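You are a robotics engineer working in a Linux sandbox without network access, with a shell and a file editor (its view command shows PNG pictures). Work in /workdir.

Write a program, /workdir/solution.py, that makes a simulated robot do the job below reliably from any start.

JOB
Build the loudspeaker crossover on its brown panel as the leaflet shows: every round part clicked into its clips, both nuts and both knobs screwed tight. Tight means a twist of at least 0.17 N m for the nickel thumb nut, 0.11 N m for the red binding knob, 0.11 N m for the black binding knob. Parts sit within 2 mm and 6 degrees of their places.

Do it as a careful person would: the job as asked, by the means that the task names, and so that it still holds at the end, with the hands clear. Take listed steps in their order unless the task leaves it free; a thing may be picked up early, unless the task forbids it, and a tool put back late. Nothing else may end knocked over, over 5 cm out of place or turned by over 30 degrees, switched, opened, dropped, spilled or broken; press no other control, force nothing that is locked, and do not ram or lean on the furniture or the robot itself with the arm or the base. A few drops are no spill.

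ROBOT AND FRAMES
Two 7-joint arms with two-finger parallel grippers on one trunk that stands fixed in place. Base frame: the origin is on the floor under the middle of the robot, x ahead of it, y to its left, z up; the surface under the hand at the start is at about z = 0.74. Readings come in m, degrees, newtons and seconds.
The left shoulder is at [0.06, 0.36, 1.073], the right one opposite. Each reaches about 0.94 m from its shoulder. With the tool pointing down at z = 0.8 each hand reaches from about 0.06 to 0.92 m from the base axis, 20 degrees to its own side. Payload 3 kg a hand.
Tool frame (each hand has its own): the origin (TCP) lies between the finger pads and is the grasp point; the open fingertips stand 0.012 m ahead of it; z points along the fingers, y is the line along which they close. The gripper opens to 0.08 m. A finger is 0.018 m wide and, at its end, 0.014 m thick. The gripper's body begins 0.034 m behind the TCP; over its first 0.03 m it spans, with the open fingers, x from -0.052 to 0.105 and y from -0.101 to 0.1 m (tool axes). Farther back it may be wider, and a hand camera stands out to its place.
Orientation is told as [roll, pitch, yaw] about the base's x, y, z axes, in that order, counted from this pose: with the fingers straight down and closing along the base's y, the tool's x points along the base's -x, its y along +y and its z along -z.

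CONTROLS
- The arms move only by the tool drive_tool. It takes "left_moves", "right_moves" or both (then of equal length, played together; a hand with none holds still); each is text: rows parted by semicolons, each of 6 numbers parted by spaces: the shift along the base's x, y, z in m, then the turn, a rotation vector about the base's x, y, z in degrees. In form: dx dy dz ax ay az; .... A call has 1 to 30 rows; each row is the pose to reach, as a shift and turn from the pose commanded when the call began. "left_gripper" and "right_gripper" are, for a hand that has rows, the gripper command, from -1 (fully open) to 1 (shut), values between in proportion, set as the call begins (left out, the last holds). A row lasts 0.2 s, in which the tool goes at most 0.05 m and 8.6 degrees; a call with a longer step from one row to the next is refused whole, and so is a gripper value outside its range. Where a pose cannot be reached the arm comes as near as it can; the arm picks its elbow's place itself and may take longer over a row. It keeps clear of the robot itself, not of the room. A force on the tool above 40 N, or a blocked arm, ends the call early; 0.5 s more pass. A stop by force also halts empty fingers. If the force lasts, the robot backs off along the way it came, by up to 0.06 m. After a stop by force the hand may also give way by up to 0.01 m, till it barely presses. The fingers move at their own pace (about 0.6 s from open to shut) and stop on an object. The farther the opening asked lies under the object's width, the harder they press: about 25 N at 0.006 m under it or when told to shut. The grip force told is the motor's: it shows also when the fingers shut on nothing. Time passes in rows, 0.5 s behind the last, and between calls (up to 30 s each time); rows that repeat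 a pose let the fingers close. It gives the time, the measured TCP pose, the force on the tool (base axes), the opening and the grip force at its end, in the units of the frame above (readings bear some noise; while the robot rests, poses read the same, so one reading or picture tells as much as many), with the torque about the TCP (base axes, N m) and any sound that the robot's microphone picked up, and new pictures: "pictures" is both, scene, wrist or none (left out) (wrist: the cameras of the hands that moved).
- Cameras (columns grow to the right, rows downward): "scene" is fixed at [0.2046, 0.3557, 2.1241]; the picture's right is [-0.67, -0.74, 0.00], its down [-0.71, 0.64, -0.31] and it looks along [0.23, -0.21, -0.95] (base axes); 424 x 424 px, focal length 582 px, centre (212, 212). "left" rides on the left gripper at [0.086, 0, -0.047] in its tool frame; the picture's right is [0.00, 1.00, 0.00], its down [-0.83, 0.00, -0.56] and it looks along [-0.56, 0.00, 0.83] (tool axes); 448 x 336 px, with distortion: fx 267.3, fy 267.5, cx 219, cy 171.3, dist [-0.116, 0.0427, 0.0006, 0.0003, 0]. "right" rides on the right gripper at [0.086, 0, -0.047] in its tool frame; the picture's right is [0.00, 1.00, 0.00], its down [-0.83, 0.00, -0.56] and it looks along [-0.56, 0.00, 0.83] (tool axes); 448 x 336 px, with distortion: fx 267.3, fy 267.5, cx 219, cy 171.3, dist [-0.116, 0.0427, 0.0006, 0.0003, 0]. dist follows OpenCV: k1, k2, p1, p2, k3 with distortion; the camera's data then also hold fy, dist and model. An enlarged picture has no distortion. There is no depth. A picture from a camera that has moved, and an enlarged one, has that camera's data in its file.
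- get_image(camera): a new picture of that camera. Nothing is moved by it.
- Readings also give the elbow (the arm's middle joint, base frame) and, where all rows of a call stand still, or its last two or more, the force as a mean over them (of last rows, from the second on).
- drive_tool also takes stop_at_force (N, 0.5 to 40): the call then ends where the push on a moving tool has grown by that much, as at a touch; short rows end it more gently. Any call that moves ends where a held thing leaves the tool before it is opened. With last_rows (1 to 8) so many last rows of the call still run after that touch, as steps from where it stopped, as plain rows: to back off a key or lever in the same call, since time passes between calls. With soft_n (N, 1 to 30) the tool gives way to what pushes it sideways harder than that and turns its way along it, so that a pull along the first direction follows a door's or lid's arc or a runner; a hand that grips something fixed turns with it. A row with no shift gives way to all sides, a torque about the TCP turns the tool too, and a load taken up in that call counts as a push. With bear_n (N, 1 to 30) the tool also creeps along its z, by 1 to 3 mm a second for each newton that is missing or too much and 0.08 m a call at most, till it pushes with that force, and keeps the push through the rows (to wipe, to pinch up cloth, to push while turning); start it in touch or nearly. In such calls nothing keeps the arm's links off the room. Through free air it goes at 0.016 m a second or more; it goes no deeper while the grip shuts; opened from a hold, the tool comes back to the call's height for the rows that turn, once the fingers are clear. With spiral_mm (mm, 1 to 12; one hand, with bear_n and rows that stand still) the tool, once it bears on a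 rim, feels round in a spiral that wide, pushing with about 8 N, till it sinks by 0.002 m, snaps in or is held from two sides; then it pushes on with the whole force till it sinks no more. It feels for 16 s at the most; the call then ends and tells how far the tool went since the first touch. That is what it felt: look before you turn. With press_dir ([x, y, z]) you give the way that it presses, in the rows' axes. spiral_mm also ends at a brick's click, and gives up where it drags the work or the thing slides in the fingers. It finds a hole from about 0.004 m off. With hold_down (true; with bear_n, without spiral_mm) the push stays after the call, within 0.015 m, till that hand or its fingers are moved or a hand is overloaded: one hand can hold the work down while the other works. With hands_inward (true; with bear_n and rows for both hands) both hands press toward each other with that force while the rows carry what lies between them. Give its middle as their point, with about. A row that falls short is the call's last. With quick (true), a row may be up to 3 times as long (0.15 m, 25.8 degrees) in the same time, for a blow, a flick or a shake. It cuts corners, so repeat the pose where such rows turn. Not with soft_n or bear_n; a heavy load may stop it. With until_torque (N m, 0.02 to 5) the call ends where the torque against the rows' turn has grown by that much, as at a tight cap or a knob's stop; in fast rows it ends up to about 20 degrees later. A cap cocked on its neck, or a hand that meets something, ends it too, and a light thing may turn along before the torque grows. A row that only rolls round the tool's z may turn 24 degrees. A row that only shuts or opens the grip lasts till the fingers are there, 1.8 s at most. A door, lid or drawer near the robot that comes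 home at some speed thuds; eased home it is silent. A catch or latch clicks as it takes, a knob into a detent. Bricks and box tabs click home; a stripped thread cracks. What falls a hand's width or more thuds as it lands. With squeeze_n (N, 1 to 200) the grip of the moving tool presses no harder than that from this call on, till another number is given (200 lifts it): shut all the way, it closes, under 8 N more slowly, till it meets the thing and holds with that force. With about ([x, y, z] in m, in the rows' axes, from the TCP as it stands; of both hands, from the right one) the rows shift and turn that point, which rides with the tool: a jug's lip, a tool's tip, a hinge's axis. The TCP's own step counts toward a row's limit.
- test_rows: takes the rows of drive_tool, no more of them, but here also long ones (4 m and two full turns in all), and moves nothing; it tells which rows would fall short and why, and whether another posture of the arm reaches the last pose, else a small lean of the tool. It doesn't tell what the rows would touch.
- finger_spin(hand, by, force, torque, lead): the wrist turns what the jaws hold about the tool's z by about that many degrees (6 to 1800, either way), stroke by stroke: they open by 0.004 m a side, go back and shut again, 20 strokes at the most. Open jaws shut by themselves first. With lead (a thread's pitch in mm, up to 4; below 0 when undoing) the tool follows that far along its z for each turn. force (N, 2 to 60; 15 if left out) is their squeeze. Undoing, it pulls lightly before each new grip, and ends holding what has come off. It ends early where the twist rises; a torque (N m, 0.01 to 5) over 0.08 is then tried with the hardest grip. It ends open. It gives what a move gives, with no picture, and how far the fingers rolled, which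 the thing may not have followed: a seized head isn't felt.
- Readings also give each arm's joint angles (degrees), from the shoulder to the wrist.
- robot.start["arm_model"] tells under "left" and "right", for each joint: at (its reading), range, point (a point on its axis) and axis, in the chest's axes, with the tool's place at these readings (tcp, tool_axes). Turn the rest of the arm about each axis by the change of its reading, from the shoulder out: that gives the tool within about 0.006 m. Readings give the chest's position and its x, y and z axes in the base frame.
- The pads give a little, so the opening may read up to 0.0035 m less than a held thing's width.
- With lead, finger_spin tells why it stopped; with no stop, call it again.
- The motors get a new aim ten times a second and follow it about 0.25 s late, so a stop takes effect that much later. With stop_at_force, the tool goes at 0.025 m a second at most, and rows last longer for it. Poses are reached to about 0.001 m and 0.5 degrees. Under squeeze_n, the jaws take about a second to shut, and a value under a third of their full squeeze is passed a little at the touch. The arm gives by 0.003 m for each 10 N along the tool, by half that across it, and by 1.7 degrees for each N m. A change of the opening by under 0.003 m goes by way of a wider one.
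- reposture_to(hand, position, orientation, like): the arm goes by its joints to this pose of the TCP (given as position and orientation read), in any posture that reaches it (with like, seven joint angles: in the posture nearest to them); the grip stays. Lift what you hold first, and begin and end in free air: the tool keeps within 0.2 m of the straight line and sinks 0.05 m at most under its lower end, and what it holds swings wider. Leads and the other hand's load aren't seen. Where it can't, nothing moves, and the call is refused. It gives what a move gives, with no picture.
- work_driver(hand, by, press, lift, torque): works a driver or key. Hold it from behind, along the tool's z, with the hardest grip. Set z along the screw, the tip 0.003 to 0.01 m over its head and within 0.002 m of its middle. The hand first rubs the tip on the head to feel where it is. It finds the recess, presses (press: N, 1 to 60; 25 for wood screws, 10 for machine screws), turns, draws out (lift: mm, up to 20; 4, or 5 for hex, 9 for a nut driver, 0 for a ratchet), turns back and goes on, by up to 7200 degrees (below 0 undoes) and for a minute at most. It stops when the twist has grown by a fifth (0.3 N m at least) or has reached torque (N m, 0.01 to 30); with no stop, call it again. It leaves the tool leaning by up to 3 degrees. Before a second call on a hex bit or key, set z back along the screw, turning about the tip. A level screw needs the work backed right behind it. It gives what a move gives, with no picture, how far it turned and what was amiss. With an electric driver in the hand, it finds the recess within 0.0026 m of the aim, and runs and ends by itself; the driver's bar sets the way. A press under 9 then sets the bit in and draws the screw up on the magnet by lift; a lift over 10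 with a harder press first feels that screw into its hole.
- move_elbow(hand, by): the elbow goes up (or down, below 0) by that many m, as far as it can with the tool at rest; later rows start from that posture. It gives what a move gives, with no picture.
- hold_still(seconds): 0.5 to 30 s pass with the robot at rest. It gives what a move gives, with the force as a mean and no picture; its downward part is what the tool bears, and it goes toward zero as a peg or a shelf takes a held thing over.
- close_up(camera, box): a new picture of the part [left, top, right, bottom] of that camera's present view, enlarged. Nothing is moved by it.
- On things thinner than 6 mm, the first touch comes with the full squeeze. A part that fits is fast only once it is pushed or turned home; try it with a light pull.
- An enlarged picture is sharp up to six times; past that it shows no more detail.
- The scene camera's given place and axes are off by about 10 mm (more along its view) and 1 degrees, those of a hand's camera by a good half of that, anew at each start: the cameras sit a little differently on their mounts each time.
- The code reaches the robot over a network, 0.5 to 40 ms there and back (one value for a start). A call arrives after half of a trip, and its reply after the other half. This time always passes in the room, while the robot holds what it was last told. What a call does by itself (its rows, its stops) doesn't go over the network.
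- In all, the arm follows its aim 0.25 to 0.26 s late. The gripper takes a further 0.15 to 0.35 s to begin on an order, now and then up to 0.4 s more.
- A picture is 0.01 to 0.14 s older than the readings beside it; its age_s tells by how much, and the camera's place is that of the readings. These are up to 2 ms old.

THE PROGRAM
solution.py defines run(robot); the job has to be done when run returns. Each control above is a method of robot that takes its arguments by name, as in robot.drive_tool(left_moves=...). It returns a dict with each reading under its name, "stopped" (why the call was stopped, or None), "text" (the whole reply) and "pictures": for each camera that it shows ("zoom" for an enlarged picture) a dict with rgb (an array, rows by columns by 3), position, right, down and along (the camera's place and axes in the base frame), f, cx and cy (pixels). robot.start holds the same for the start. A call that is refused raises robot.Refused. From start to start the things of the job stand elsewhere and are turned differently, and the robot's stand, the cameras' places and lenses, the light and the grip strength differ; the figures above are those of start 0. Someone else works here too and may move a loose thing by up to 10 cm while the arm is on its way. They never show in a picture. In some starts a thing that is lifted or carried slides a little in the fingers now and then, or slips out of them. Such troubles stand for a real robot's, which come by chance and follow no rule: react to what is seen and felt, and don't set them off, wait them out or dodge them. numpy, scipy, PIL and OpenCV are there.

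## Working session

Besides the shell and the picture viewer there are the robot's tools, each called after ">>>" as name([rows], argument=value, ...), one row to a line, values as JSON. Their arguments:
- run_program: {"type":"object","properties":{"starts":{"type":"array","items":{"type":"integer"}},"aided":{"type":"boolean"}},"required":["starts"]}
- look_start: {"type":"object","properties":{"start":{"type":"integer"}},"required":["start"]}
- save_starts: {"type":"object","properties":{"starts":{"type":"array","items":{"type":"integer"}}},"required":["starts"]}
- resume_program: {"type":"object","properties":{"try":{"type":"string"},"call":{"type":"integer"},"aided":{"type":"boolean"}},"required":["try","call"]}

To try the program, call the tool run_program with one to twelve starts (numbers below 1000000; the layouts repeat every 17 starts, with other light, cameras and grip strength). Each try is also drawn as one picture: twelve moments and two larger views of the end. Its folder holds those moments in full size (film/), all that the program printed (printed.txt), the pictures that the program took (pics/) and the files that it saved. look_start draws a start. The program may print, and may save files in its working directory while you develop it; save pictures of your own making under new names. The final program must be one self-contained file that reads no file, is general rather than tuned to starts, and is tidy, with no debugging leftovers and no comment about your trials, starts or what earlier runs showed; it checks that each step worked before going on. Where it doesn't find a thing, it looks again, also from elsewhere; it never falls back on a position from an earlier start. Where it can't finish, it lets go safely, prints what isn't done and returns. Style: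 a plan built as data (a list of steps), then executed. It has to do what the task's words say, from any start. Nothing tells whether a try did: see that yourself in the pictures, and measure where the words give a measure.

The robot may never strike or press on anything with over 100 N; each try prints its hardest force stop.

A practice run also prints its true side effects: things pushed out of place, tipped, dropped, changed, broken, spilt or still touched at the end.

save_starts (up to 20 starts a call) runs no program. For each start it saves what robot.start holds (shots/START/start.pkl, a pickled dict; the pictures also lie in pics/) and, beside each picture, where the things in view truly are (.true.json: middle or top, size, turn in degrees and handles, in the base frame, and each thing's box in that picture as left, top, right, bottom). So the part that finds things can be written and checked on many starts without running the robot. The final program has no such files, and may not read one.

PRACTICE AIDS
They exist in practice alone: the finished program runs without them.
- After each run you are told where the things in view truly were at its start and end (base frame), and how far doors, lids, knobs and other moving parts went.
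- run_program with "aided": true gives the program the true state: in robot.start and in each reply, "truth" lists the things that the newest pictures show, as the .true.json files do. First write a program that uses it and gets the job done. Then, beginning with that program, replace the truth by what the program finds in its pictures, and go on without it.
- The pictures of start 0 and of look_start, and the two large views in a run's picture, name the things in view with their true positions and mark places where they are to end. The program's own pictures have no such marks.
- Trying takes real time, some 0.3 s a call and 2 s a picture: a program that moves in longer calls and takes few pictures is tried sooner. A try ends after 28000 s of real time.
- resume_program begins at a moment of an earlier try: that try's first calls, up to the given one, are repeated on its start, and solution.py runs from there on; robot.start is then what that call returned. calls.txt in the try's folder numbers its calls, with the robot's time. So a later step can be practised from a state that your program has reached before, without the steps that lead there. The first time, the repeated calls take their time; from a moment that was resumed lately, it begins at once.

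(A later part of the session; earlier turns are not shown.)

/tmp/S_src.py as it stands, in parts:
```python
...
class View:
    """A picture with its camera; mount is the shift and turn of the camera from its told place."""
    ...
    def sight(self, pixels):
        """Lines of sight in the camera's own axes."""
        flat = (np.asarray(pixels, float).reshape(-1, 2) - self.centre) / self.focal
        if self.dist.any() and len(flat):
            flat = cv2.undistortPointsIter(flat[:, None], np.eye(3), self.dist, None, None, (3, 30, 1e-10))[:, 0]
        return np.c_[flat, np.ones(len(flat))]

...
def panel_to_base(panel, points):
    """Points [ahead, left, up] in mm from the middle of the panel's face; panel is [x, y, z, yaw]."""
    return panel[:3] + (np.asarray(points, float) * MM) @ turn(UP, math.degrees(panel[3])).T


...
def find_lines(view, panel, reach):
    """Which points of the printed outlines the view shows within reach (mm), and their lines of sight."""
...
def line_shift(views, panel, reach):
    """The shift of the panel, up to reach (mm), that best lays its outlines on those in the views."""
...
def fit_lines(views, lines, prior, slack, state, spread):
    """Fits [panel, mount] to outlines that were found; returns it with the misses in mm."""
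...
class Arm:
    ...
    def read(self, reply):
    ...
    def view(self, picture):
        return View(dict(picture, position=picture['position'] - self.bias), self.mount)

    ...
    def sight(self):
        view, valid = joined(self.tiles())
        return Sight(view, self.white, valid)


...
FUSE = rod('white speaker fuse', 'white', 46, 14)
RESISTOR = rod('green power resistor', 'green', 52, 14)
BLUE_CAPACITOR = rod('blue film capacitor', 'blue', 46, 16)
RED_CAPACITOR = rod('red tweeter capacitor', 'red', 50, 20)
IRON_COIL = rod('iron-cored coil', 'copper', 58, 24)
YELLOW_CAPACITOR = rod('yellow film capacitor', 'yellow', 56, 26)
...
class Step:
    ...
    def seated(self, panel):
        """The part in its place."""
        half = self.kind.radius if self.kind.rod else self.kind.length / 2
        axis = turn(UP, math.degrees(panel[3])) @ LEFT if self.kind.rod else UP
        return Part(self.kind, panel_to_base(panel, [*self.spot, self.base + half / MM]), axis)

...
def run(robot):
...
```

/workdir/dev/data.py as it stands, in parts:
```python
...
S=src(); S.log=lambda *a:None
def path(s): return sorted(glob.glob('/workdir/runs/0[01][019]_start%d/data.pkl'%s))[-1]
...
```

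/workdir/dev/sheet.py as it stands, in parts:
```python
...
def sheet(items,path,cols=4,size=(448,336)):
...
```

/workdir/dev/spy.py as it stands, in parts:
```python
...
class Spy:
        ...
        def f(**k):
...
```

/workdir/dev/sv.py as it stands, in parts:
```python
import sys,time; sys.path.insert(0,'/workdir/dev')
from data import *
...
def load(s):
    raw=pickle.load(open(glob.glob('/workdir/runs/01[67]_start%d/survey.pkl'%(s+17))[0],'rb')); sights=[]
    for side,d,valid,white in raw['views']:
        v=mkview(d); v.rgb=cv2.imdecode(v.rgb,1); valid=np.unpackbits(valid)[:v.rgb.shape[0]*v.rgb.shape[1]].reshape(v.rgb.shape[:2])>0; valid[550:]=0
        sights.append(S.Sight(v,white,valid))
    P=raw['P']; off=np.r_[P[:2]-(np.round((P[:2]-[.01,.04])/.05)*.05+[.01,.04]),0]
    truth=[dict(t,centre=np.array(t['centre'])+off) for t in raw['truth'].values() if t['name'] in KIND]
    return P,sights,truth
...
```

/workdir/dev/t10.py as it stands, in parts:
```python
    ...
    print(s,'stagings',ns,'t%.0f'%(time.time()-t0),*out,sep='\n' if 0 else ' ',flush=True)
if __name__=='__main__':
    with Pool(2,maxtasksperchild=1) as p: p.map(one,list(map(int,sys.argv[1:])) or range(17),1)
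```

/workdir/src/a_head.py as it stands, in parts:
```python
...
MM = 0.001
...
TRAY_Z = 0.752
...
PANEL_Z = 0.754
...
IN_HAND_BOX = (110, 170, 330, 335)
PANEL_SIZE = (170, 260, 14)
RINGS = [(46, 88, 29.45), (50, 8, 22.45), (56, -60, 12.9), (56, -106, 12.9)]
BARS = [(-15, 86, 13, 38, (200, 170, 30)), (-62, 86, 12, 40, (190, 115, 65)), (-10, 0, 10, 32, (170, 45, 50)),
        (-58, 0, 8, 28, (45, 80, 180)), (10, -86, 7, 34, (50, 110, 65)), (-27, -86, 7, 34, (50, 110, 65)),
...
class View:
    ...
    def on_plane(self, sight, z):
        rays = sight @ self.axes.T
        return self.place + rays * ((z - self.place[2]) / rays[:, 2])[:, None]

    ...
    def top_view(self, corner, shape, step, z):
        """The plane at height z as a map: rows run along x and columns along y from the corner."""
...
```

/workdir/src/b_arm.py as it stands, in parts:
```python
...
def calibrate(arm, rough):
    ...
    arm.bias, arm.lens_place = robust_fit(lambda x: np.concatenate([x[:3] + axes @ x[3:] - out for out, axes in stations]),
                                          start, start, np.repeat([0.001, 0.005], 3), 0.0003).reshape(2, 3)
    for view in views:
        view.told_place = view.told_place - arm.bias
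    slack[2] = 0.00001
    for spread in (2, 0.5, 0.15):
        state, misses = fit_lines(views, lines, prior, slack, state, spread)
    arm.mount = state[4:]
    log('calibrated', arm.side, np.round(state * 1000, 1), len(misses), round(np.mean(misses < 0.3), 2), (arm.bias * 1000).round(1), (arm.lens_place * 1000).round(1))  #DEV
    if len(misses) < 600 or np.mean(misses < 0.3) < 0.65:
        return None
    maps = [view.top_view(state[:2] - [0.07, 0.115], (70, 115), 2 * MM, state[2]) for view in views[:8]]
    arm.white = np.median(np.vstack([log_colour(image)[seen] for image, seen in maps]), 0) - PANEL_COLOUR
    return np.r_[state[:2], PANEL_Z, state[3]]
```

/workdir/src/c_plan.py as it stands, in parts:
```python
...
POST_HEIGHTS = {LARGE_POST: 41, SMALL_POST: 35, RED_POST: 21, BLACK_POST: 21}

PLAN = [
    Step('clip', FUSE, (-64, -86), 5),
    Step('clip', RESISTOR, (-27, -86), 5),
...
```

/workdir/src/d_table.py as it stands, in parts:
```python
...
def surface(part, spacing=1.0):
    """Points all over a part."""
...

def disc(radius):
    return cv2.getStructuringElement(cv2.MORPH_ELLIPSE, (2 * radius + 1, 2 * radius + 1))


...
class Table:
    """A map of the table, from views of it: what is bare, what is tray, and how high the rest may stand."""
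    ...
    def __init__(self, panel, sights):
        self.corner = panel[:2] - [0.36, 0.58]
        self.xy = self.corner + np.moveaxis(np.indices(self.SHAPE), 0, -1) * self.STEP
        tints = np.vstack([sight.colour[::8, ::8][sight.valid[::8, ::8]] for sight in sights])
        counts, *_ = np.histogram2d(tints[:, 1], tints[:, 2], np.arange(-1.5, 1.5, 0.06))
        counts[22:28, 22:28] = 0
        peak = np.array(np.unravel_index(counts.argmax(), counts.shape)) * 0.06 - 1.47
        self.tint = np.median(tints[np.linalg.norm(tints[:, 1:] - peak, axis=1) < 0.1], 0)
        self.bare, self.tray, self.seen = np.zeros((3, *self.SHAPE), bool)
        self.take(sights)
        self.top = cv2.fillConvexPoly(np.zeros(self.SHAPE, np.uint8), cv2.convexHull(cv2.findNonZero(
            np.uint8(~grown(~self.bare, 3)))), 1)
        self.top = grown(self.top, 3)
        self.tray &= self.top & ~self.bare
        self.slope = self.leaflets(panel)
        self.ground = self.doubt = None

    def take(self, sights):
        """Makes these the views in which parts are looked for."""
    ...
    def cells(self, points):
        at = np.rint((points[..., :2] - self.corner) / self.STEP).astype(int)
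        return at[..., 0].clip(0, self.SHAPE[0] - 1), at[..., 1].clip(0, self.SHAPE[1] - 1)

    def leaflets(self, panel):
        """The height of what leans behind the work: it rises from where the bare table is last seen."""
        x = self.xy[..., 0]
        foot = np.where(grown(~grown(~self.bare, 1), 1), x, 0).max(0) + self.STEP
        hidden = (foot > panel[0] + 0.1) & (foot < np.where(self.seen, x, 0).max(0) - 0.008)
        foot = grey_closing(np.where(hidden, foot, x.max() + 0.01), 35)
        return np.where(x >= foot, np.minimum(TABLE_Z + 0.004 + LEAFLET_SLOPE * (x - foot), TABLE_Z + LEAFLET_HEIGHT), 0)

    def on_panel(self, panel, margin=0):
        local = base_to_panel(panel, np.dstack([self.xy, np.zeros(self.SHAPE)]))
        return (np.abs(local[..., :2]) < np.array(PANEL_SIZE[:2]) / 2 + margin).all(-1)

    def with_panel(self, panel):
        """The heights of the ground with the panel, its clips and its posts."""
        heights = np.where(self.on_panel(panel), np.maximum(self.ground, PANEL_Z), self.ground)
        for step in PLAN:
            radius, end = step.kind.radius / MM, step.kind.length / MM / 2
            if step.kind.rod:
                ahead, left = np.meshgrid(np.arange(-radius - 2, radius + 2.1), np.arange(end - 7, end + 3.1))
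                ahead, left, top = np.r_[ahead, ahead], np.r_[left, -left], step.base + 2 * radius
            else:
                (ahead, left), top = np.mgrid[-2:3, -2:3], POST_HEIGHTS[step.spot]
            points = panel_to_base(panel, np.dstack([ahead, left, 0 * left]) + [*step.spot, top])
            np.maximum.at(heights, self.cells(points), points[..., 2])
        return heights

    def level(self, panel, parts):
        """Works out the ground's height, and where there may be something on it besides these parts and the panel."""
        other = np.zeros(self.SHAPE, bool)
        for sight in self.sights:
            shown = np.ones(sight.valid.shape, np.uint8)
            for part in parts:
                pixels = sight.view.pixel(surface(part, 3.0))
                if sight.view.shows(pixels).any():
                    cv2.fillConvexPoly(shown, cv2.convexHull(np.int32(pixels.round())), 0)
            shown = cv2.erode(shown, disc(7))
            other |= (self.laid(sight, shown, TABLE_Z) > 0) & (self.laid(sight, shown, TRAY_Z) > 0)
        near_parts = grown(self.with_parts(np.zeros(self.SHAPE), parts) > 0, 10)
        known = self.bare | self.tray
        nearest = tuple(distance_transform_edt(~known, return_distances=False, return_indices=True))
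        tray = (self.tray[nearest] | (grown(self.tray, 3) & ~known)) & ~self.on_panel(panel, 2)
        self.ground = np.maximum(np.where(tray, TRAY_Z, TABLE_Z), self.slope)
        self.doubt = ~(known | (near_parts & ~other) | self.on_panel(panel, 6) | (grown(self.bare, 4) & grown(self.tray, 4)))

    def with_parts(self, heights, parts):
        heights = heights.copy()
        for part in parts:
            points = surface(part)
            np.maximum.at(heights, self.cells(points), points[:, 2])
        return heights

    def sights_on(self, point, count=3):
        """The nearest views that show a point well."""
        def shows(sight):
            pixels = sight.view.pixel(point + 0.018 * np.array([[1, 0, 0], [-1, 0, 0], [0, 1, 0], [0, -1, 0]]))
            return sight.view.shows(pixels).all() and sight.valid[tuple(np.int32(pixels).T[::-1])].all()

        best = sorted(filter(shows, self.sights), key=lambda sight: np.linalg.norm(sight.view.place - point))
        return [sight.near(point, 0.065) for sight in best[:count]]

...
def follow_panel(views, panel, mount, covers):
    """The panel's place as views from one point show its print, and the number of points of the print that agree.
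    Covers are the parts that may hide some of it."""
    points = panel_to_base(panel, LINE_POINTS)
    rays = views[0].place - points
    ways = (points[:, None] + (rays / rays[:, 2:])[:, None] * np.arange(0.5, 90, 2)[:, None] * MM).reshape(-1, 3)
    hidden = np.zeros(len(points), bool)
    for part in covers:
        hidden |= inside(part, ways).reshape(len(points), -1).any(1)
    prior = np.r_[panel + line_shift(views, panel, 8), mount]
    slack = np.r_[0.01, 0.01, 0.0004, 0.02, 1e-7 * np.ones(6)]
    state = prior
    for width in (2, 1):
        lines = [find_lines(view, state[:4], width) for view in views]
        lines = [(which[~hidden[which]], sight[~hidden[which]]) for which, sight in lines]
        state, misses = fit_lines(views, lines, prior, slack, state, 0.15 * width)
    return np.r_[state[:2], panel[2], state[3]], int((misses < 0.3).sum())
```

```bash
cd /workdir && grep -l finger_spin dev/*.py runs/*/solution.py | tr '\n' ' '; for f in $(grep -l finger_spin runs/*/solution.py); do d=$(dirname $f); echo == $d; grep -i -h "spin\|rolled\|twist" $d/printed.txt | cut -c1-420 | head -8; done; grep -h "until_torque" runs/021_start16/moves.txt | awk '{print}' | cut -c1-250 | sed -n 20,60p
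```

```text
dev/x2.py dev/x8.py runs/005_start3/solution.py runs/006_start3/solution.py runs/018_start13/solution.py == runs/005_start3
spin t 171.1 [ 54.9 -60.8  18.6] [0.0, 0.0, -0.2] f [-0.2  0.3 -0.3] tq [-0.01  0.01  0.  ] w 0.0002 31.1 the jaws are shut, and hold nothing ['fingers rolled: 0.0', 'strokes: 0', 'stopped: the jaws are shut, and hold nothing']
== runs/006_start3
spin t 212.4 [ 57.4 -61.3  37. ] [0.4, -0.2, -0.1] f [-0.7 -0.2  0.3] tq -0.01 w 0.0268 0.0 None ['fingers rolled: 720.0', 'strokes: 5']
spin t 262.9 [ 56.7 -61.4  35.5] [0.6, -0.8, -0.5] f [ 1.2  0.5 -0.9] tq -0.01 w 0.0268 0.0 None ['fingers rolled: 720.0', 'strokes: 5']
spin t 313.5 [ 57.2 -61.6  33. ] [0.2, -1.1, -0.8] f [-0.3 -0.4 -0.5] tq 0.02 w 0.0268 0.0 None ['fingers rolled: 720.0', 'strokes: 5']
spin t 374.4 [ 55.6 -61.7  32.7] [-0.7, -1.1, 30.6] f [ 0.2  0.7 -0.2] tq 0.0 w 0.0268 0.0 None ['fingers rolled: 569.0', 'strokes: 6']
spin t 441.3 [ 56.6 -62.3  32.9] [-1.4, 1.5, 145.8] f [0.  0.6 0.4] tq 0.0 w 0.0275 0.1 None ['fingers rolled: 485.0', 'strokes: 8']
== runs/018_start13
1041 933.5 r 15 [  0.   0.  -0.   0.   0. -45.] {'until_torque': 0.264} -> [0.6158, -0.0709, 0.779] [0.0, 0.0, 148.3] [-0.4, -1.0, 0.8] 0.01 0.0171 22.8 [-111.8, -51.5, 136.6, 105.2, 50.0, 44.5, -150.8] None []
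1047 941.6 r 10 [  0.   0.  -0.   0.   0. -15.] {'until_torque': 0.14300000000000002} -> [0.6163, -0.0712, 0.7788] [0.0, -0.1, 177.9] [0.7, -0.7, 0.5] -0.02 0.0166 23.5 [-114.9, -49.5, 140.3, 105.4, 45.9, 42.6, -178.4] stopped in row 10 (right hand):
1290 1129.1 r 6 [   0.        0.       -0.0003    0.        0.     -110.6   ] {'until_torque': 0.1} -> [0.6105, 0.077, 0.8091] [0.0, -0.8, -95.1] [-0.2, -0.5, 2.4] -0.02 0.0225 22.9 [-96.0, -74.2, 113.8, 83.6, 69.5, 69.4, 102.8] None []
1300 1141.8 r 14 [   0.        0.       -0.0008    0.        0.     -289.8   ] {'until_torque': 0.1} -> [0.6141, 0.0699, 0.806] [0.3, 0.2, -87.3] [0.3, -0.3, 4.2] 0.03 0.0223 23.6 [-96.3, -73.8, 114.3, 84.8, 70.5, 68.1, 93.4] None []
1306 1151.5 r 14 [   0.        0.       -0.0008    0.        0.     -287.5   ] {'until_torque': 0.1} -> [0.6101, 0.0761, 0.8076] [0.2, 0.1, -86.3] [0.1, -0.3, -0.1] 0.0 0.0219 22.7 [-95.9, -73.7, 114.3, 84.5, 70.2, 68.3, 93.2] None []
1316 1164.3 r 14 [   0.        0.       -0.0008    0.        0.     -288.7   ] {'until_torque': 0.1} -> [0.6105, 0.0765, 0.8058] [0.0, 0.4, -86.9] [-0.1, 0.2, 0.2] 0.04 0.0002 17.9 [-96.1, -73.9, 114.4, 84.3, 70.6, 68.4, 93.6] None []
1321 1173.3 r 14 [   0.        0.       -0.0008    0.        0.     -288.2   ] {'until_torque': 0.1} -> [0.6109, 0.0765, 0.8057] [0.4, 0.1, -86.7] [0.1, -0.4, 4.0] 0.0 0.0 18.2 [-95.7, -74.5, 113.8, 84.3, 71.0, 68.4, 93.5] None []
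1326 1182.7 r 14 [   0.        0.       -0.0008    0.        0.     -288.4   ] {'until_torque': 0.1} -> [0.6107, 0.0768, 0.8056] [0.4, 0.1, -87.5] [2.0, -0.5, 5.8] 0.01 0.0001 18.0 [-95.5, -75.0, 113.3, 84.2, 71.5, 68.9, 94.3] None []
1332 1193.3 r 14 [   0.        0.       -0.0008    0.        0.     -290.4   ] {'until_torque': 0.1} -> [0.6092, 0.0766, 0.8056] [0.0, -0.1, -88.4] [-1.3, -0.3, 5.8] -0.01 0.0 17.9 [-95.3, -75.5, 112.7, 84.1, 72.0, 69.8, 95.1] None []
1337 1203.1 r 14 [   0.        0.       -0.0008    0.        0.     -290.7   ] {'until_torque': 0.1} -> [0.6094, 0.0768, 0.8056] [0.4, -0.3, -88.9] [0.6, 0.9, 7.3] 0.0 0.0 17.7 [-94.8, -76.2, 111.9, 84.2, 72.8, 70.0, 95.6] None []
1345 1214.9 r 14 [   0.        0.       -0.0008    0.        0.     -292.4   ] {'until_torque': 0.1} -> [0.609, 0.077, 0.8057] [0.3, -0.2, -90.2] [0.5, 1.0, 7.1] -0.01 0.0001 18.1 [-94.5, -76.8, 111.2, 84.2, 73.6, 70.7, 96.7] None []
1355 1230.5 r 14 [   0.        0.       -0.0008    0.        0.     -292.9   ] {'until_torque': 0.1} -> [0.61, 0.0769, 0.8023] [0.0, -0.4, -90.5] [2.3, 2.3, 0.1] -0.02 0.0053 23.0 [-94.9, -77.3, 111.2, 83.6, 73.7, 71.0, 97.1] None []
1361 1243.0 r 14 [   0.        0.       -0.0008    0.        0.     -291.9   ] {'until_torque': 0.1} -> [0.6095, 0.0765, 0.8021] [0.0, -0.4, -90.5] [1.1, 0.7, 2.9] -0.06 0.0052 22.6 [-94.8, -77.4, 111.1, 83.7, 73.9, 71.1, 97.1] None []
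1366 1254.0 r 14 [   0.        0.       -0.0008    0.        0.     -292.3   ] {'until_torque': 0.1} -> [0.6098, 0.0776, 0.8014] [0.0, -0.2, -91.0] [-2.0, 0.7, 0.5] 0.01 0.0051 22.9 [-94.9, -77.5, 111.1, 83.6, 74.2, 71.1, 97.6] None []
1373 1266.8 r 14 [   0.        0.       -0.0008    0.        0.     -292.9   ] {'until_torque': 0.1} -> [0.6097, 0.0778, 0.8006] [0.0, 0.0, -91.0] [-1.1, -2.8, 3.6] -0.05 0.0055 22.8 [-94.9, -77.5, 111.2, 83.6, 74.4, 70.9, 97.5] None []
1379 1278.9 r 14 [   0.        0.       -0.0008    0.        0.     -292.6   ] {'until_torque': 0.1} -> [0.6093, 0.077, 0.8007] [-0.1, -0.4, -90.8] [0.8, 0.7, 0.3] -0.03 0.0055 23.1 [-94.9, -77.6, 111.1, 83.5, 74.1, 71.2, 97.5] None []
1442 1332.4 r 5 [  0.       0.      -0.0003   0.       0.     -97.5   ] {'until_torque': 0.1} -> [0.6119, 0.0758, 0.8093] [-0.3, -0.2, -96.8] [-1.1, -0.8, 0.9] 0.01 0.0232 23.0 [-94.9, -77.6, 109.9, 83.4, 74.6, 72.5, 103.1] None []
1447 1341.5 r 14 [   0.        0.       -0.0008    0.        0.     -293.2   ] {'until_torque': 0.1} -> [0.6117, 0.0756, 0.8082] [-0.1, -0.4, -91.9] [0.1, -0.4, -0.2] 0.01 0.0001 16.8 [-94.8, -77.8, 109.9, 83.5, 74.5, 72.4, 98.3] None []
1455 1352.7 r 14 [   0.        0.       -0.0008    0.        0.     -293.5   ] {'until_torque': 0.1} -> [0.6124, 0.0761, 0.8073] [0.2, -0.1, -92.2] [0.2, -0.2, -0.4] 0.05 0.0 17.5 [-94.7, -77.9, 109.9, 83.6, 74.9, 71.9, 98.5] None []
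1460 1361.7 r 14 [   0.        0.       -0.0008    0.        0.     -293.2   ] {'until_torque': 0.1} -> [0.6122, 0.0762, 0.807] [0.0, 0.0, -92.2] [-0.3, 0.3, -1.1] 0.01 0.0001 18.8 [-94.8, -77.9, 109.9, 83.6, 75.0, 72.1, 98.4] None []
1467 1372.2 r 14 [   0.        0.       -0.0008    0.        0.     -293.5   ] {'until_torque': 0.1} -> [0.6116, 0.076, 0.8056] [0.2, -0.1, -92.2] [-0.6, -0.6, -0.1] 0.02 0.0003 18.2 [-94.6, -78.1, 109.9, 83.7, 75.2, 71.9, 98.3] None []
1472 1381.3 r 14 [   0.        0.       -0.0008    0.        0.     -293.4   ] {'until_torque': 0.1} -> [0.6114, 0.0761, 0.8055] [0.0, -0.3, -92.8] [-1.9, -1.3, 5.4] -0.02 0.0 17.7 [-94.7, -78.2, 109.8, 83.5, 75.0, 72.2, 99.2] None []
1478 1391.6 r 14 [   0.        0.       -0.0008    0.        0.     -293.4   ] {'until_torque': 0.1} -> [0.6121, 0.0763, 0.8055] [-0.2, -0.2, -92.0] [-0.6, -0.3, 2.7] 0.03 0.0001 18.0 [-95.1, -77.8, 110.3, 83.2, 74.6, 72.1, 98.4] None []
1485 1402.4 r 14 [   0.        0.       -0.0008    0.        0.     -293.6   ] {'until_torque': 0.1} -> [0.6114, 0.0763, 0.8056] [-0.2, -0.4, -92.1] [-1.8, -1.7, 7.0] 0.01 0.0 18.3 [-94.9, -78.1, 110.0, 83.1, 74.7, 72.4, 98.7] None []
1490 1412.2 r 14 [   0.        0.       -0.0008    0.        0.     -293.1   ] {'until_torque': 0.1} -> [0.6116, 0.077, 0.8056] [-0.3, -0.2, -91.5] [-4.4, -1.3, 9.7] -0.01 0.0001 18.2 [-95.1, -77.7, 110.4, 83.1, 74.4, 72.0, 98.1] None []
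1500 1426.5 r 14 [   0.        0.       -0.0008    0.        0.     -293.4   ] {'until_torque': 0.1} -> [0.6116, 0.0765, 0.8056] [-0.3, -0.1, -91.2] [-3.5, -0.5, 9.8] 0.01 0.0001 17.9 [-95.3, -77.5, 110.6, 83.1, 74.2, 72.0, 97.7] None []
1505 1437.9 r 14 [   0.        0.       -0.0008    0.        0.     -293.1   ] {'until_torque': 0.1} -> [0.6115, 0.0762, 0.8018] [-0.1, -0.5, -91.5] [-3.1, -2.1, 2.3] -0.02 0.0056 23.4 [-95.1, -77.8, 110.8, 83.1, 74.1, 71.5, 98.2] None []
1511 1450.0 r 14 [   0.        0.       -0.0008    0.        0.     -292.7   ] {'until_torque': 0.1} -> [0.6123, 0.0768, 0.8007] [-0.3, -0.1, -90.9] [0.9, 2.9, 2.2] -0.03 0.0052 23.0 [-95.5, -77.7, 111.1, 83.0, 74.3, 71.4, 97.4] None []
1517 1461.7 r 14 [   0.        0.       -0.0008    0.        0.     -292.7   ] {'until_torque': 0.1} -> [0.6121, 0.0755, 0.8012] [0.0, -0.2, -91.3] [-0.1, -0.8, 2.3] -0.04 0.0052 23.2 [-95.2, -77.7, 111.0, 83.4, 74.4, 71.1, 97.6] None []
1523 1471.2 r 14 [   0.        0.       -0.0008    0.        0.     -292.8   ] {'until_torque': 0.1} -> [0.6123, 0.0762, 0.8014] [0.0, 0.0, -91.9] [0.2, -1.1, 2.1] 0.01 0.0053 22.8 [-95.1, -78.0, 110.6, 83.3, 74.9, 71.4, 98.2] None []
1583 1524.0 l 9 [   0.        0.       -0.0005    0.        0.     -178.9   ] {'until_torque': 0.1} -> [0.6121, 0.0757, 0.8033] [-0.2, -1.1, 166.7] [0.7, 0.9, -0.1] -0.02 0.0226 23.0 [-122.0, -41.7, 148.0, 108.2, 33.0, 40.8, -186.9] None []
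1589 1533.7 l 13 [   0.        0.       -0.0008    0.        0.     -281.9   ] {'until_torque': 0.1} -> [0.6125, 0.0764, 0.8027] [0.3, 0.0, 176.7] [-0.4, -0.3, -0.6] 0.02 0.0226 23.1 [-120.7, -41.9, 146.8, 108.9, 35.4, 39.7, -178.6] None []
1596 1544.0 l 13 [   0.        0.       -0.0008    0.        0.     -284.7   ] {'until_torque': 0.1} -> [0.6118, 0.076, 0.8032] [0.1, 0.5, 176.0] [-0.4, 0.1, 1.2] 0.02 0.0226 23.2 [-119.2, -42.3, 145.4, 109.2, 36.7, 39.5, -180.0] None []
1603 1554.2 l 13 [   0.        0.       -0.0008    0.        0.     -284.7   ] {'until_torque': 0.1} -> [0.6118, 0.0756, 0.8018] [0.1, -0.1, 176.4] [0.2, 0.3, 0.5] 0.01 0.023 22.8 [-118.8, -43.0, 144.7, 108.6, 37.4, 40.6, -180.0] None []
1608 1562.7 l 13 [   0.        0.       -0.0008    0.        0.     -284.9   ] {'until_torque': 0.1} -> [0.6121, 0.076, 0.8006] [0.1, -0.1, 176.2] [-1.1, 0.6, 3.1] -0.01 0.0226 22.9 [-119.3, -42.9, 145.2, 108.6, 37.2, 40.4, -180.0] None []
1613 1571.1 l 13 [   0.        0.       -0.0008    0.        0.     -285.3   ] {'until_torque': 0.1} -> [0.6119, 0.0757, 0.8003] [0.1, -0.3, 176.0] [1.3, 1.6, 0.1] 0.02 0.0229 22.9 [-118.4, -43.4, 144.2, 108.3, 38.1, 41.0, -180.7] None []
1622 1582.5 l 13 [   0.        0.       -0.0008    0.        0.     -284.9   ] {'until_torque': 0.1} -> [0.6124, 0.0758, 0.8007] [0.2, 0.3, 176.8] [-0.3, 0.2, -0.3] -0.01 0.0225 22.9 [-117.6, -43.7, 143.5, 108.6, 39.2, 40.6, -180.6] None []
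1632 1594.8 l 13 [   0.        0.       -0.0008    0.        0.     -285.9   ] {'until_torque': 0.1} -> [0.6119, 0.0757, 0.8013] [0.2, 0.5, 176.7] [1.8, 3.6, 4.5] -0.01 0.0228 22.6 [-117.0, -43.7, 142.9, 108.8, 39.7, 40.5, -181.0] None []
1638 1605.2 l 14 [   0.        0.       -0.0008    0.        0.     -286.2   ] {'until_torque': 0.1} -> [0.6123, 0.0763, 0.8009] [0.2, 0.2, 176.6] [-0.8, -0.5, 3.3] -0.02 0.0226 23.1 [-116.7, -44.1, 142.5, 108.5, 40.3, 41.2, -181.5] None []
1646 1616.7 l 14 [   0.        0.       -0.0008    0.        0.     -286.5   ] {'until_torque': 0.1} -> [0.6124, 0.0759, 0.8005] [0.2, 0.1, 177.0] [-0.7, 1.8, -0.4] 0.03 0.0231 22.6 [-116.4, -44.4, 142.1, 108.3, 40.8, 41.5, -181.3] None []
1654 1628.2 l 14 [   0.        0.       -0.0008    0.        0.     -286.8   ] {'until_torque': 0.1} -> [0.6118, 0.0758, 0.8003] [0.2, 0.1, 176.8] [0.5, 2.3, 2.3] -0.02 0.0227 22.8 [-115.3, -45.0, 140.8, 108.3, 42.1, 41.9, -182.2] None []
```

```bash
cd /workdir && ls runs/021_start16/pics | sed -n '1,6p;400,410p'; ls runs/021_start16/pics | wc -l; sed -n 186,194p runs/021_start16/calls.txt | cut -c1-200; f=$(ls runs/021_start16/pics/*zoom*.json | sed -n 120p); echo $f; cat $f | cut -c1-700; for s in 0 2 9 12 13 16; do echo "== $s"; grep " track " runs/021_start$s/log.txt | awk '{printf "%s:%s %s %s %s %s %s| ", $1,$3,$4,$5,$6,$7,$8}' | tr -s ' ' | sed 's/\[ /[/g' | cut -c1-1800; echo; done
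```

```text
000_left.json
000_left.png
000_right.json
000_right.png
000_scene.json
000_scene.png
1322_zoom.png
132_zoom.json
132_zoom.png
1330_zoom.json
1330_zoom.png
1333_zoom.json
1333_zoom.png
1334_zoom.json
1334_zoom.png
1335_zoom.json
1335_zoom.png
1236
186 128.1 s drive_tool
187 130.2 s drive_tool
188 130.2 s close_up
189 130.2 s close_up
190 130.3 s close_up
191 130.3 s close_up
192 130.5 s close_up
193 131.3 s drive_tool
194 131.3 s close_up
runs/021_start16/pics/1173_zoom.json
{"position": [0.5313, -0.0019, 0.8869], "right": [-0.0043, 1.0, 0.0018], "down": [0.854, 0.0027, 0.5204], "along": [0.5204, 0.0037, -0.854], "f": 510.8, "cx": 221.9, "cy": 2.5, "age_s": 0.044}
== 0

== 2
190/133:76 [0.1 -0.3 0. -3.4]| 206/144:65 [-0.7 0. 0. -0.4] TRUE| 231/165:66 [0.2 -0.3 0. -7.5]| 252/183:123 [-0.1 0.2 0. 4.1] TRUE| 271/196:86 [-0.5 -0.3 0. -3.2] TRUE| 294/215:87 [-0.2 0.3 0. -0.2] TRUE| 321/236:86 [0.1 -0.3 0. -0.6]| 

== 9
215/152:41 [0.7 0.5 0. -2.3]| 237/167:42 [-0.1 -0.4 0. 1. ]| 256/185:147 [-0.5 0.6 0. -1.5] | 275/197:104 [0. -0.2 0. 0.4]| 301/220:112 [-0. 0.2 0. -1.4] | 347/264:149 [0.3 -0.1 0. -0.5]| 365/276:109 [0.3 -0. 0. 1.1]| 388/294:114 [-0.3 0.4 0. -1.9] | 412/313:102 [-0.4 -0.4 0. 1. ]| 430/326:108 [0.1 -0.1 0. -0.9]| 451/340:72 [-0. 0.1 0. 0.4] | 474/357:76 [-0.4 -0.1 0. -0.1] | 498/377:79 [0.4 0.2 0. 0.7] | 532/407:116 [0.4 -0.6 0. 2.3]| 552/422:65 [-0. -0.4 0. -0.3] | 602/473:74 [-0.5 0.9 0. 0.2] | 621/486:43 [-0.2 -0.2 0. -2.1] | 648/508:46 [0.4 -0.2 0. 4.5]| 670/531:117 [0.1 -0.1 0. -3.5]| 

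== 12
608/478:73 [-0.1 -0. 0. 1.5] | 624/488:67 [1.3 0.1 0. 3.6] | 

== 13
192/128:69 [-0.4 0.2 0. 2.7] | 212/141:68 [-0.4 -0.3 0. -2.6] | 236/160:60 [-0.1 0.2 0. 1.7] | 257/178:105 [0.3 -0.1 0. -1.8]| 278/192:77 [-0.3 0.1 0. 0.2] | 301/210:64 [-0.5 -0.1 0. -3.9] | 322/227:104 [0.2 -0.1 0. -2.3]| 338/238:85 [-0.1 0.3 0. 4.2] | 361/257:80 [-0.3 -0.1 0. -4.7] | 380/273:85 [-0.3 -0. 0. -0.1] | 398/284:55 [0. 0.1 0. -0.7]| 424/305:59 [0.2 0.1 0. 1.4] | 444/322:111 [-0.1 -0.3 0. -3.8] | 464/335:89 [0.8 0.1 0. 1. ]| 489/355:79 [-0.8 0. 0. 2.2] | 556/417:68 [-0.3 0.4 0. -1.9] | 575/432:38 [0.2 -0. 0. 1.3]| 

== 16
191/130:89 [-0.2 -0.4 0. -2.1] | 212/145:81 [-0.1 0. 0. 1.5] | 236/165:78 [-0.2 0.1 0. 1.7] | 254/180:138 [0.2 -0. 0. -2.4]| 272/193:110 [-0.2 -0.1 0. 0.8] | 296/214:101 [0.1 0.2 0. -0.8]| 319/232:108 [0.1 -0.1 0. -1.5]| 343/251:128 [0.1 -0.3 0. 2.9]| 361/264:100 [0.2 0.2 0. 0.1] | 385/286:92 [-0.1 0.2 0. 1.8] | 409/304:89 [-0.1 -0.2 0. -1.1] | 450/342:95 [-0.2 0.1 0. -0.8] | 468/355:69 [0.3 -0.1 0. -1.| 491/373:70 [-0. 0.4 0. 1. ]| 515/393:77 [0. -0.4 0. -0.9]| 536/411:152 [-0.1 0.1 0. -3. ]| 557/426:106 [0.7 -0.2 0. -0.2]| 581/447:102 [0. 0.1 0. 1. ]| 637/498:93 [-0.1 0.2 0. -0.9] | 656/513:59 [0.3 -0.3 0. 0.1]| 677/531:116 [0. -0.1 0. 0.5]| 695/546:76 [-1.9 1.1 0. -24.2]| 712/561:63 [2.5 -0.9 0. 24.3]| 732/577:46 [-0.2 0.2 0. 0.8] | 801/645:105 [-0.3 -0.3 0. -2.5] | 823/659:108 [-0.2 0.2 0. 0.5] | 843/674:57 [0.1 -0.3 0. 0.6]| 934/801:44 [-0.3 -0.9 0. -2.7] | 958/824:85 [0.4 0.9 0. -1.| 1058/946:77 [-0.5 0.2 0. -1.3] | 1077/964:125 [0.3 -0.3 0. 2.1]| 1098/978:100 [0.1 0. 0. -1.5]| 1117/994:127 [-0.3 -0.1 0. -1.2] | 1143/1018:80 [0.4 0.1 0. 0.7] | 1163/1034:46 [2.2 -1.4 0. 30.8]| 1186/1050:49 [0.1 -0.1 0. 0.| 1204/1064:59 [0.4 -0.1 0. 1.3]| 1226/1079:49 [0.1 0.3 0.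 1.6] | 1243/1095:94 [-3.4 1.1 0. -39.| 1261/1106:96 [0.6 -0. 0. 4.4]| 1279/1120:36 [1.5 0.9 0. -11.9]| 1431/1323:42 [2.8 -1.2 0. 8.5]| 1571/1513:54 [0.6 -0.5 0. 10.3]| 
```

```bash
cd /workdir && cat > dev/t18.py <<'E'
"""Offline test of the panel tracker on the tiles of a run."""
import sys,re,json; sys.path.insert(0,'/workdir/dev')
from sv import *
def cases(run):
    log=open(run+'/log.txt').read().split('\n'); cal={}; P=None; done=[]; cur=None
    sides={int(l.split()[0]):l.split()[2] for l in open(run+'/moves.txt')}
    nums=lambda s:np.array(re.findall(r'-?\d+\.?\d*',s),float)
    for l in log:
        w=l.split()
        if len(w)<2 or '/' not in w[0]: continue
        n=int(w[0].split('/')[0])
        if w[1]=='calibrated':
            b=re.findall(r'\[[^\]]*\]',l); st=nums(b[0])/1000; cal[w[2][0]]=(st[4:],nums(b[1])/1000); P=np.r_[st[:2],.754,st[3]]
        if w[1]=='STEP':
            if cur is not None: done=done+[cur]
            spot=tuple(int(x) for x in nums(l[l.index('('):])); cur=[s for s in S.PLAN if s.spot==spot and s.kind.name in l][0]
        if w[1]=='track':
            side=sides[max(k for k in sides if k<n)]; mount,bias=cal[side]; views=[]
            for k in range(n-3,n+1):
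                p=json.load(open('%s/pics/%03d_zoom.json'%(run,k))); p['rgb']=cv2.imread('%s/pics/%03d_zoom.png'%(run,k))[...,::-1].copy(); p['position']=np.array(p['position'])-bias
                views.append(S.View(p,mount))
            yield n,P,mount,views,done,cur,l
if __name__=='__main__':
  for s in sys.argv[1:]:
    P=None; out=[]
    for n,P0,mount,views,done,cur,l in cases('runs/'+s):
        if P is None: P=P0
        covers=[st.seated(P) for st in done]
        Q,count,*rest=S.follow_panel(views,P,mount,covers)
        out.append('%d:%d%s %s'%(n,count,''.join('/%.2f'%r for r in rest),' '.join('%.1f'%v for v in ((Q-P0)*1000)[[0,1,3]])))
        if count>=25: P=Q
    print(s,' | '.join(out))
E
python3 - <<'E'
import re
p='/workdir/src/d_table.py'; s=open(p).read()
old=s[s.index("    prior = np.r_[panel + line_shift(views, panel, 8), mount]"):]
new='''    state = prior = np.r_[panel, mount]
    slack = np.r_[0.002, 0.002, 0.0004, 0.003, 1e-7 * np.ones(6)]
    for width in (2.5, 1.5, 1):
        lines = [find_lines(view, state[:4], width) for view in views]
        lines = [(which[~hidden[which]], sight[~hidden[which]]) for which, sight in lines]
        state, misses = fit_lines(views, lines, prior, slack, state, 0.2 * width)
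    return np.r_[state[:2], panel[2], state[3]], int((misses < 0.3).sum()), np.mean(misses < 0.3)
'''
open(p,'w').write(s.replace(old,new))
E
OMP_NUM_THREADS=1 timeout 500 python3 dev/t18.py 021_start16 021_start13 021_start9; grep "track.*TRUE" runs/021_start16/log.txt | cut -c1-120
```

```text
Traceback (most recent call last):
  File "/workdir/dev/t18.py", line 26, in <module>
    for n,P0,mount,views,done,cur,l in cases('runs/'+s):
                                       ~~~~~^^^^^^^^^^^
  File "/workdir/dev/t18.py", line 20, in cases
    p=json.load(open('%s/pics/%03d_zoom.json'%(run,k))); p['rgb']=cv2.imread('%s/pics/%03d_zoom.png'%(run,k))[...,::-1].copy(); p['position']=np.array(p['position'])-bias
                ~~~~^^^^^^^^^^^^^^^^^^^^^^^^^^^^^^^^^^
FileNotFoundError: [Errno 2] No such file or directory: 'runs/021_start16/pics/188_zoom.json'
```

```bash
cd /workdir && ls runs/021_start16/pics/*.png | xargs -n1 basename | sort -n | sed -n '1,12p;125,150p' | tr '\n' ' '; echo; sed -n '1,8p;170,192p' runs/021_start16/calls.txt | tr '\n' ';'
```

```text
000_left.png 000_right.png 000_scene.png 003_left.png 006_left.png 007_zoom.png 008_zoom.png 009_zoom.png 010_zoom.png 012_left.png 013_zoom.png 014_zoom.png 168_zoom.png 169_zoom.png 171_zoom.png 172_zoom.png 173_zoom.png 174_zoom.png 176_zoom.png 177_zoom.png 178_zoom.png 179_zoom.png 182_zoom.png 183_zoom.png 184_zoom.png 185_zoom.png 191_zoom.png 193_zoom.png 201_zoom.png 205_zoom.png 206_zoom.png 207_zoom.png 208_zoom.png 209_zoom.png 211_zoom.png 225_zoom.png 227_zoom.png 228_zoom.png 
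1 1.5 s drive_tool;2 2.9 s drive_tool;3 2.9 s get_image;4 5.4 s drive_tool;5 6.2 s drive_tool;6 7.4 s close_up;7 7.5 s close_up;8 7.5 s close_up;170 82.0 s close_up;171 82.0 s close_up;172 114.4 s drive_tool;173 115.5 s drive_tool;174 118.2 s drive_tool;175 118.9 s drive_tool;176 119.0 s close_up;177 119.9 s drive_tool;178 120.0 s close_up;179 121.0 s drive_tool;180 121.9 s drive_tool;181 123.4 s drive_tool;182 124.8 s drive_tool;183 125.9 s drive_tool;184 127.0 s drive_tool;185 127.0 s close_up;186 128.1 s drive_tool;187 130.2 s drive_tool;188 130.2 s close_up;189 130.2 s close_up;190 130.3 s close_up;191 130.3 s close_up;192 130.5 s close_up;
```

```bash
cd /workdir && python3 - <<'E'
p='/workdir/dev/t18.py'; s=open(p).read()
s=s.replace("    nums=lambda","    Z=dict(zip([int(l.split()[0]) for l in open(run+'/calls.txt') if 'close_up' in l],sorted(int(f.split('/')[-1].split('_')[0]) for f in glob.glob(run+'/pics/*_zoom.png'))))\n    nums=lambda")
s=s.replace("%(run,k)","%(run,Z[k])")
open(p,'w').write(s)
E
OMP_NUM_THREADS=1 timeout 500 python3 dev/t18.py 021_start16 021_start13 021_start9; grep "track.*TRUE" runs/021_start16/log.txt | cut -c1-120
```

```text
021_start16 191:89/1.00 -0.2 -0.5 -2.0 | 212:81/0.99 -0.3 -0.5 -0.7 | 236:78/0.95 -0.4 -0.4 1.1 | 254:138/0.98 -0.2 -0.4 -1.2 | 272:110/0.93 -0.4 -0.4 -0.5 | 296:101/0.96 -0.4 -0.3 -1.2 | 319:108/0.98 -0.2 -0.4 -2.7 | 343:128/1.00 -0.1 -0.7 0.0 | 361:100/0.97 0.0 -0.5 0.2 | 385:92/0.96 -0.1 -0.3 2.0 | 409:91/0.91 -0.2 -0.5 0.8 | 450:95/0.98 -0.4 -0.4 0.2 | 468:69/0.97 -0.1 -0.4 -0.7 | 491:70/1.00 -0.1 -0.1 0.2 | 515:77/0.97 -0.1 -0.4 -0.6 | 536:152/0.99 -0.2 -0.4 -3.5 | 557:106/1.00 0.5 -0.5 -3.8 | 581:102/0.97 0.5 -0.5 -2.9 | 637:94/0.91 0.4 -0.3 -3.5 | 656:60/0.97 0.7 -0.6 -3.5 | 677:116/0.99 0.7 -0.6 -3.3 | 695:74/0.99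 0.9 -0.7 -3.5 | 712:80/1.00 1.3 -0.4 -2.9 | 732:46/1.00 1.1 -0.2 -2.4 | 801:105/1.00 0.8 -0.5 -4.7 | 823:108/0.99 0.6 -0.3 -4.3 | 843:57/1.00 0.7 -0.6 -3.8 | 934:44/0.98 0.2 -1.6 -5.2 | 958:86/0.91 0.7 -0.7 -7.0 | 1058:77/1.00 0.2 -0.4 -8.6 | 1077:129/0.91 0.4 -0.8 -6.9 | 1098:100/1.00 0.5 -0.8 -8.0 | 1117:128/0.98 0.2 -0.9 -9.2 | 1143:80/1.00 0.5 -0.7 -8.6 | 1163:72/1.00 0.3 -0.6 -7.8 | 1186:73/1.00 0.4 -0.7 -8.2 | 1204:99/0.98 0.4 -0.6 -9.5 | 1226:98/1.00 0.2 -0.5 -8.8 | 1243:96/0.92 -0.1 -0.9 -13.4 | 1261:96/1.00 0.4 -0.9 -9.5 | 1279:72/1.00 0.4 -0.9 -7.8 | 1431:67/0.99 2.2 -0.0 -13.7 | 1571:80/0.96 3.1 -0.5 -29.4
021_start13 192:69/0.99 -0.4 0.2 2.5 | 212:68/1.00 -0.8 -0.0 0.2 | 236:60/0.97 -0.9 0.2 1.6 | 257:105/0.92 -0.6 0.1 -0.1 | 278:77/0.91 -0.9 0.2 0.0 | 301:63/0.91 -1.4 0.1 -3.7 | 322:105/0.95 -1.3 -0.1 -5.6 | 338:87/0.96 -1.3 0.3 -2.2 | 361:80/0.89 -1.6 0.2 -6.4 | 380:85/1.00 -1.9 0.2 -6.8 | 398:55/1.00 -1.9 0.3 -7.5 | 424:58/0.95 -1.7 0.3 -6.3 | 444:112/0.94 -1.7 0.0 -9.7 | 464:89/0.99 -0.9 0.1 -9.0 | 489:79/0.99 -1.7 0.1 -6.9 | 556:68/0.97 -1.9 0.6 -8.6 | 575:38/0.93 -1.8 0.5 -7.8
021_start9 215:41/0.98 0.6 0.4 -1.1 | 237:42/0.95 0.6 -0.0 -1.2 | 256:147/0.99 0.0 0.6 -2.6 | 275:104/0.97 0.0 0.4 -2.4 | 301:112/0.93 0.0 0.6 -3.8 | 347:149/1.00 0.4 0.4 -4.2 | 365:109/1.00 0.7 0.5 -3.4 | 388:114/1.00 0.3 0.8 -4.9 | 412:102/0.98 -0.1 0.4 -4.1 | 430:108/1.00 0.0 0.3 -4.8 | 451:72/1.00 0.0 0.5 -4.5 | 474:76/0.99 -0.4 0.4 -4.6 | 498:79/0.96 -0.0 0.6 -3.9 | 532:116/0.97 0.4 -0.1 -1.9 | 552:65/0.97 0.3 -0.5 -1.9 | 602:74/0.94 -0.2 0.5 -1.8 | 621:43/0.93 -0.4 0.3 -3.4 | 648:46/0.98 -0.1 0.2 -1.2 | 670:117/1.00 0.2 -0.0 -2.6
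```

```bash
cd /workdir && cat > dev/t19.py <<'E'
import sys; sys.path.insert(0,'/workdir/dev')
from t18 import *
rng=np.random.default_rng(0); R=[]
for s in ('021_start16','021_start9'):
    P=None
    for n,P0,mount,views,done,cur,l in cases('runs/'+s):
        if P is None: P=P0
        covers=[st.seated(P) for st in done]
        P,c0,_=S.follow_panel(views,P,mount,covers)
        for k in range(4):
            d=np.r_[rng.normal(size=2)*.0012*(k+1),0,rng.normal()*.008*(k+1)]
            Q,c,sh=S.follow_panel(views,P+d,mount,covers)
            seat=lambda p:S.panel_to_base(p,[*cur.spot,0])
            R.append((k,np.linalg.norm(seat(P+d)-seat(P))*1000,c0,c,sh,np.linalg.norm(seat(Q)-seat(P))*1000,abs(Q-P)[3]*1000))
R=np.array(R); bad=(R[:,5]>.6)|(R[:,6]>8)
print(len(R),bad.sum()); print('bad',R[bad][np.argsort(-R[bad][:,4])][:22].round(2)); print('good',R[~bad][np.argsort(R[~bad][:,4])][:8].round(2))
E
OMP_NUM_THREADS=1 timeout 550 python3 dev/t19.py
```

```text
248 98
bad [[  3.    18.02  96.     5.     1.    20.58  13.02]
 [  3.     5.45  76.     7.     1.     6.66  19.02]
 [  3.     8.34  41.    29.     1.     8.5    7.65]
 [  3.    10.15  67.     2.     1.    11.02  23.31]
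 [  2.     4.26 100.    86.     0.97   2.62  30.78]
 [  2.     4.13  81.    52.     0.96   3.15   0.01]
 [  1.     3.95  43.    43.     0.96   0.77   8.99]
 [  0.     3.34  41.    41.     0.95   0.53   8.26]
 [  3.     2.84  46.    40.     0.95   2.    19.18]
 [  3.     8.48  81.    19.     0.95   6.97   8.6 ]
 [  0.     3.66  81.    17.     0.94   0.83   3.75]
 [  3.     5.11  74.    73.     0.94   0.59  10.05]
 [  2.     2.7   77.    42.     0.93   2.16  24.56]
 [  2.     8.46  43.    41.     0.93   1.32  12.04]
 [  3.     4.53  74.    64.     0.93   1.62  15.56]
 [  3.     1.67  43.    40.     0.91   2.32  23.93]
 [  3.     6.71  89.    28.     0.88   7.99   6.46]
 [  2.     9.39  95.    14.     0.88   9.18   9.35]
 [  2.     2.28  41.    38.     0.86   0.51  10.37]
 [  2.     8.52 102.    19.     0.86   7.14  14.77]
 [  2.     5.45  72.    31.     0.86   2.23  30.75]
 [  2.     4.    78.    18.     0.86   6.78   1.74]]
good [[  1.     2.73 129.   127.     0.89   0.06   1.73]
 [  0.     1.74  96.    96.     0.9    0.01   0.16]
 [  0.     3.59 129.   128.     0.9    0.05   1.48]
 [  3.     5.13 129.   128.     0.9    0.06   1.39]
 [  2.     3.8  129.   128.     0.9    0.07   2.01]
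 [  1.     4.49  86.    85.     0.9    0.01   0.2 ]
 [  0.     1.22  86.    87.     0.91   0.02   0.63]
 [  0.     0.64  94.    93.     0.91   0.11   0.74]]
```

```bash
cd /workdir && python3 - <<'E'
p='/workdir/src/d_table.py'; s=open(p).read()
s=s.replace('''        self.slope = self.leaflets(panel)
        self.ground = self.doubt = None
''','''        self.slope = self.leaflets(panel)
        self.cradles = self.find_cradles(panel)
        self.ground = self.doubt = None
''')
s=s.replace('''    def on_panel(self, panel, margin=0):''','''    def find_cradles(self, panel):
        """The heights of the cradles on the tray to the left of the panel, once its outline is laid on the map."""
        walls = np.vstack([holder(kind, 3.5) + [*spot, 1.7 * kind.radius / MM + 0.5] for kind, spot in CRADLES])
        sketch = np.zeros((341, 341), np.float32)
        for margin, weight in ((8, -1), (0, 1)):
            ahead, left = np.array(TRAY_SIZE) // 2 + margin
            sketch[170 - ahead:171 + ahead, 170 - left:171 + left] = weight
        sketch[tuple(np.int32(walls[:, :2].round() + 170).T)] = -6
        shown, best = np.float32(self.tray) - self.bare, (0,)
        for yaw in range(-30, 31):
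            warp = cv2.getRotationMatrix2D((170, 170), -yaw, MM / self.STEP) - [[0, 0, 85], [0, 0, 85]]
            scores = cv2.filter2D(shown, -1, cv2.warpAffine(sketch, warp, (171, 171)), borderType=cv2.BORDER_CONSTANT)
            _, score, _, at = cv2.minMaxLoc(scores, np.uint8(self.xy[..., 1] > panel[1] + 0.1))
            best = max(best, (score, *self.xy[at[::-1]], TRAY_Z, math.radians(yaw)))
        log('tray', round(best[0]), np.round(np.array(best[1:3]) - panel[:2], 3), round(math.degrees(best[4])))  #DEV
        return self.raised(np.zeros(self.SHAPE), panel_to_base(np.array(best[1:]), walls))

    def raised(self, heights, points):
        heights = heights.copy()
        np.maximum.at(heights, self.cells(points), points[:, 2])
        return heights

    def on_panel(self, panel, margin=0):''')
old=s[s.index("        heights = np.where(self.on_panel(panel), np.max"):s.index("    def level(self")]
s=s.replace(old,'''        post = np.mgrid[-2:3, -2:3, :1].reshape(3, -1).T
        fittings = [holder(step.kind, 2.5) + [*step.spot, step.base + 2 * step.kind.radius / MM] if step.kind.rod else
                    post + [*step.spot, POST_HEIGHTS[step.spot]] for step in PLAN]
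        return self.raised(np.where(self.on_panel(panel), np.maximum(self.ground, PANEL_Z), self.ground),
                           panel_to_base(panel, np.vstack(fittings)))

''')
old=s[s.index("        heights = heights.copy()\n        for part in parts:"):s.index("    def sights_on")]
s=s.replace(old,'''        return self.raised(heights, np.vstack([np.zeros((0, 3))] + [surface(part) for part in parts]))

''')
s=s.replace('''def disc(radius):''','''def holder(kind, wall):
    """Points (mm) on the two clips or cradles of a part that lies along y; wall is their thickness beside it."""
    side, end = kind.radius / MM + wall, kind.length / MM / 2
    ahead, left = np.meshgrid(np.linspace(-side, side, math.ceil(2 * side) + 1), np.linspace(end - 7, end + 2.5, 11))
    points = np.c_[ahead.ravel(), left.ravel(), np.zeros(ahead.size)]
    return np.vstack([points, points * [1, -1, 1]])


def disc(radius):''')
open(p,'w').write(s)
p='/workdir/src/c_plan.py'; s=open(p).read()
s=s.replace('''
PLAN = [''','''CRADLES = [(IRON_COIL, (90, 42)), (RED_CAPACITOR, (30, 42)), (BLUE_CAPACITOR, (30, -42)), (RESISTOR, (-30, 42)),
           (YELLOW_CAPACITOR, (-30, -42)), (RESISTOR, (-90, 42)), (FUSE, (-90, -42))]

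PLAN = [''')
open(p,'w').write(s)
p='/workdir/src/a_head.py'; s=open(p).read()
s=s.replace("PANEL_SIZE = (170, 260, 14)\n","PANEL_SIZE = (170, 260, 14)\nTRAY_SIZE = (240, 170)\n")
open(p,'w').write(s)
E
cat > dev/t20.py <<'E'
import sys; sys.path.insert(0,'/workdir/dev')
from sv import *
from multiprocessing import Pool
def one(s):
    P,sights,truth=load(s); msg=[]; S.log=lambda *a:msg.append(a); t0=time.time()
    T=S.Table(P,sights); corner=P[:2]+[-.13,.11]; shape=(330,270)
    ims=[]
    best=None
    for sg in sorted(sights,key=lambda g:np.linalg.norm(g.view.on_plane(g.view.sight(g.view.size/2),.752)[0,:2]-(corner+[.16,.135]))):
        im,seen=sg.view.top_view(corner,shape,.001,.757)
        if best is None: best,have=im.copy(),seen.copy()
        else: best[~have&seen]=im[~have&seen]; have|=seen
    xy=corner+np.moveaxis(np.indices(shape),0,-1)*.001; m=np.uint8(T.cradles[T.cells(xy)]>0)
    best[cv2.morphologyEx(m,cv2.MORPH_GRADIENT,np.ones((2,2)))>0]=(255,0,255)
    print(s,msg,'%.1f'%(time.time()-t0),flush=True)
    return str(s),best[::-1,::-1].copy()
if __name__=='__main__':
    with Pool(2,maxtasksperchild=1) as p: items=p.map(one,range(17),1)
    sheet(items,'v/a.png',cols=6,size=(300,367))
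E
OMP_NUM_THREADS=1 timeout 550 python3 dev/t20.py
```

```text
0 [('tray', 8718, array([0.036, 0.246]), 1)] 1.2
1 [('tray', 8129, array([0.036, 0.246]), 1)] 1.3
2 [('tray', 8653, array([0.036, 0.246]), 1)] 1.3
3 [('tray', 8286, array([0.04 , 0.246]), 1)] 1.3
4 [('tray', 8843, array([0.032, 0.238]), 3)] 1.3
5 [('tray', 8027, array([0.036, 0.246]), 1)] 1.3
6 [('tray', 9355, array([0.034, 0.244]), -1)] 1.3
7 [('tray', 8952, array([0.046, 0.24 ]), -1)] 1.3
8 [('tray', 8302, array([0.036, 0.246]), 1)] 1.3
9 [('tray', 8810, array([0.042, 0.244]), 1)] 1.3
10 [('tray', 8376, array([0.036, 0.246]), -1)] 1.3
11 [('tray', 8307, array([0.036, 0.246]), 1)] 1.3
12 [('tray', 8946, array([0.036, 0.246]), 1)] 1.3
13 [('tray', 7649, array([0.036, 0.232]), -1)] 1.3
14 [('tray', 8250, array([0.036, 0.246]), -1)] 1.3
15 [('tray', 8158, array([0.036, 0.246]), -1)] 1.3
16 [('tray', 8552, array([0.034, 0.262]), 3)] 1.2
```

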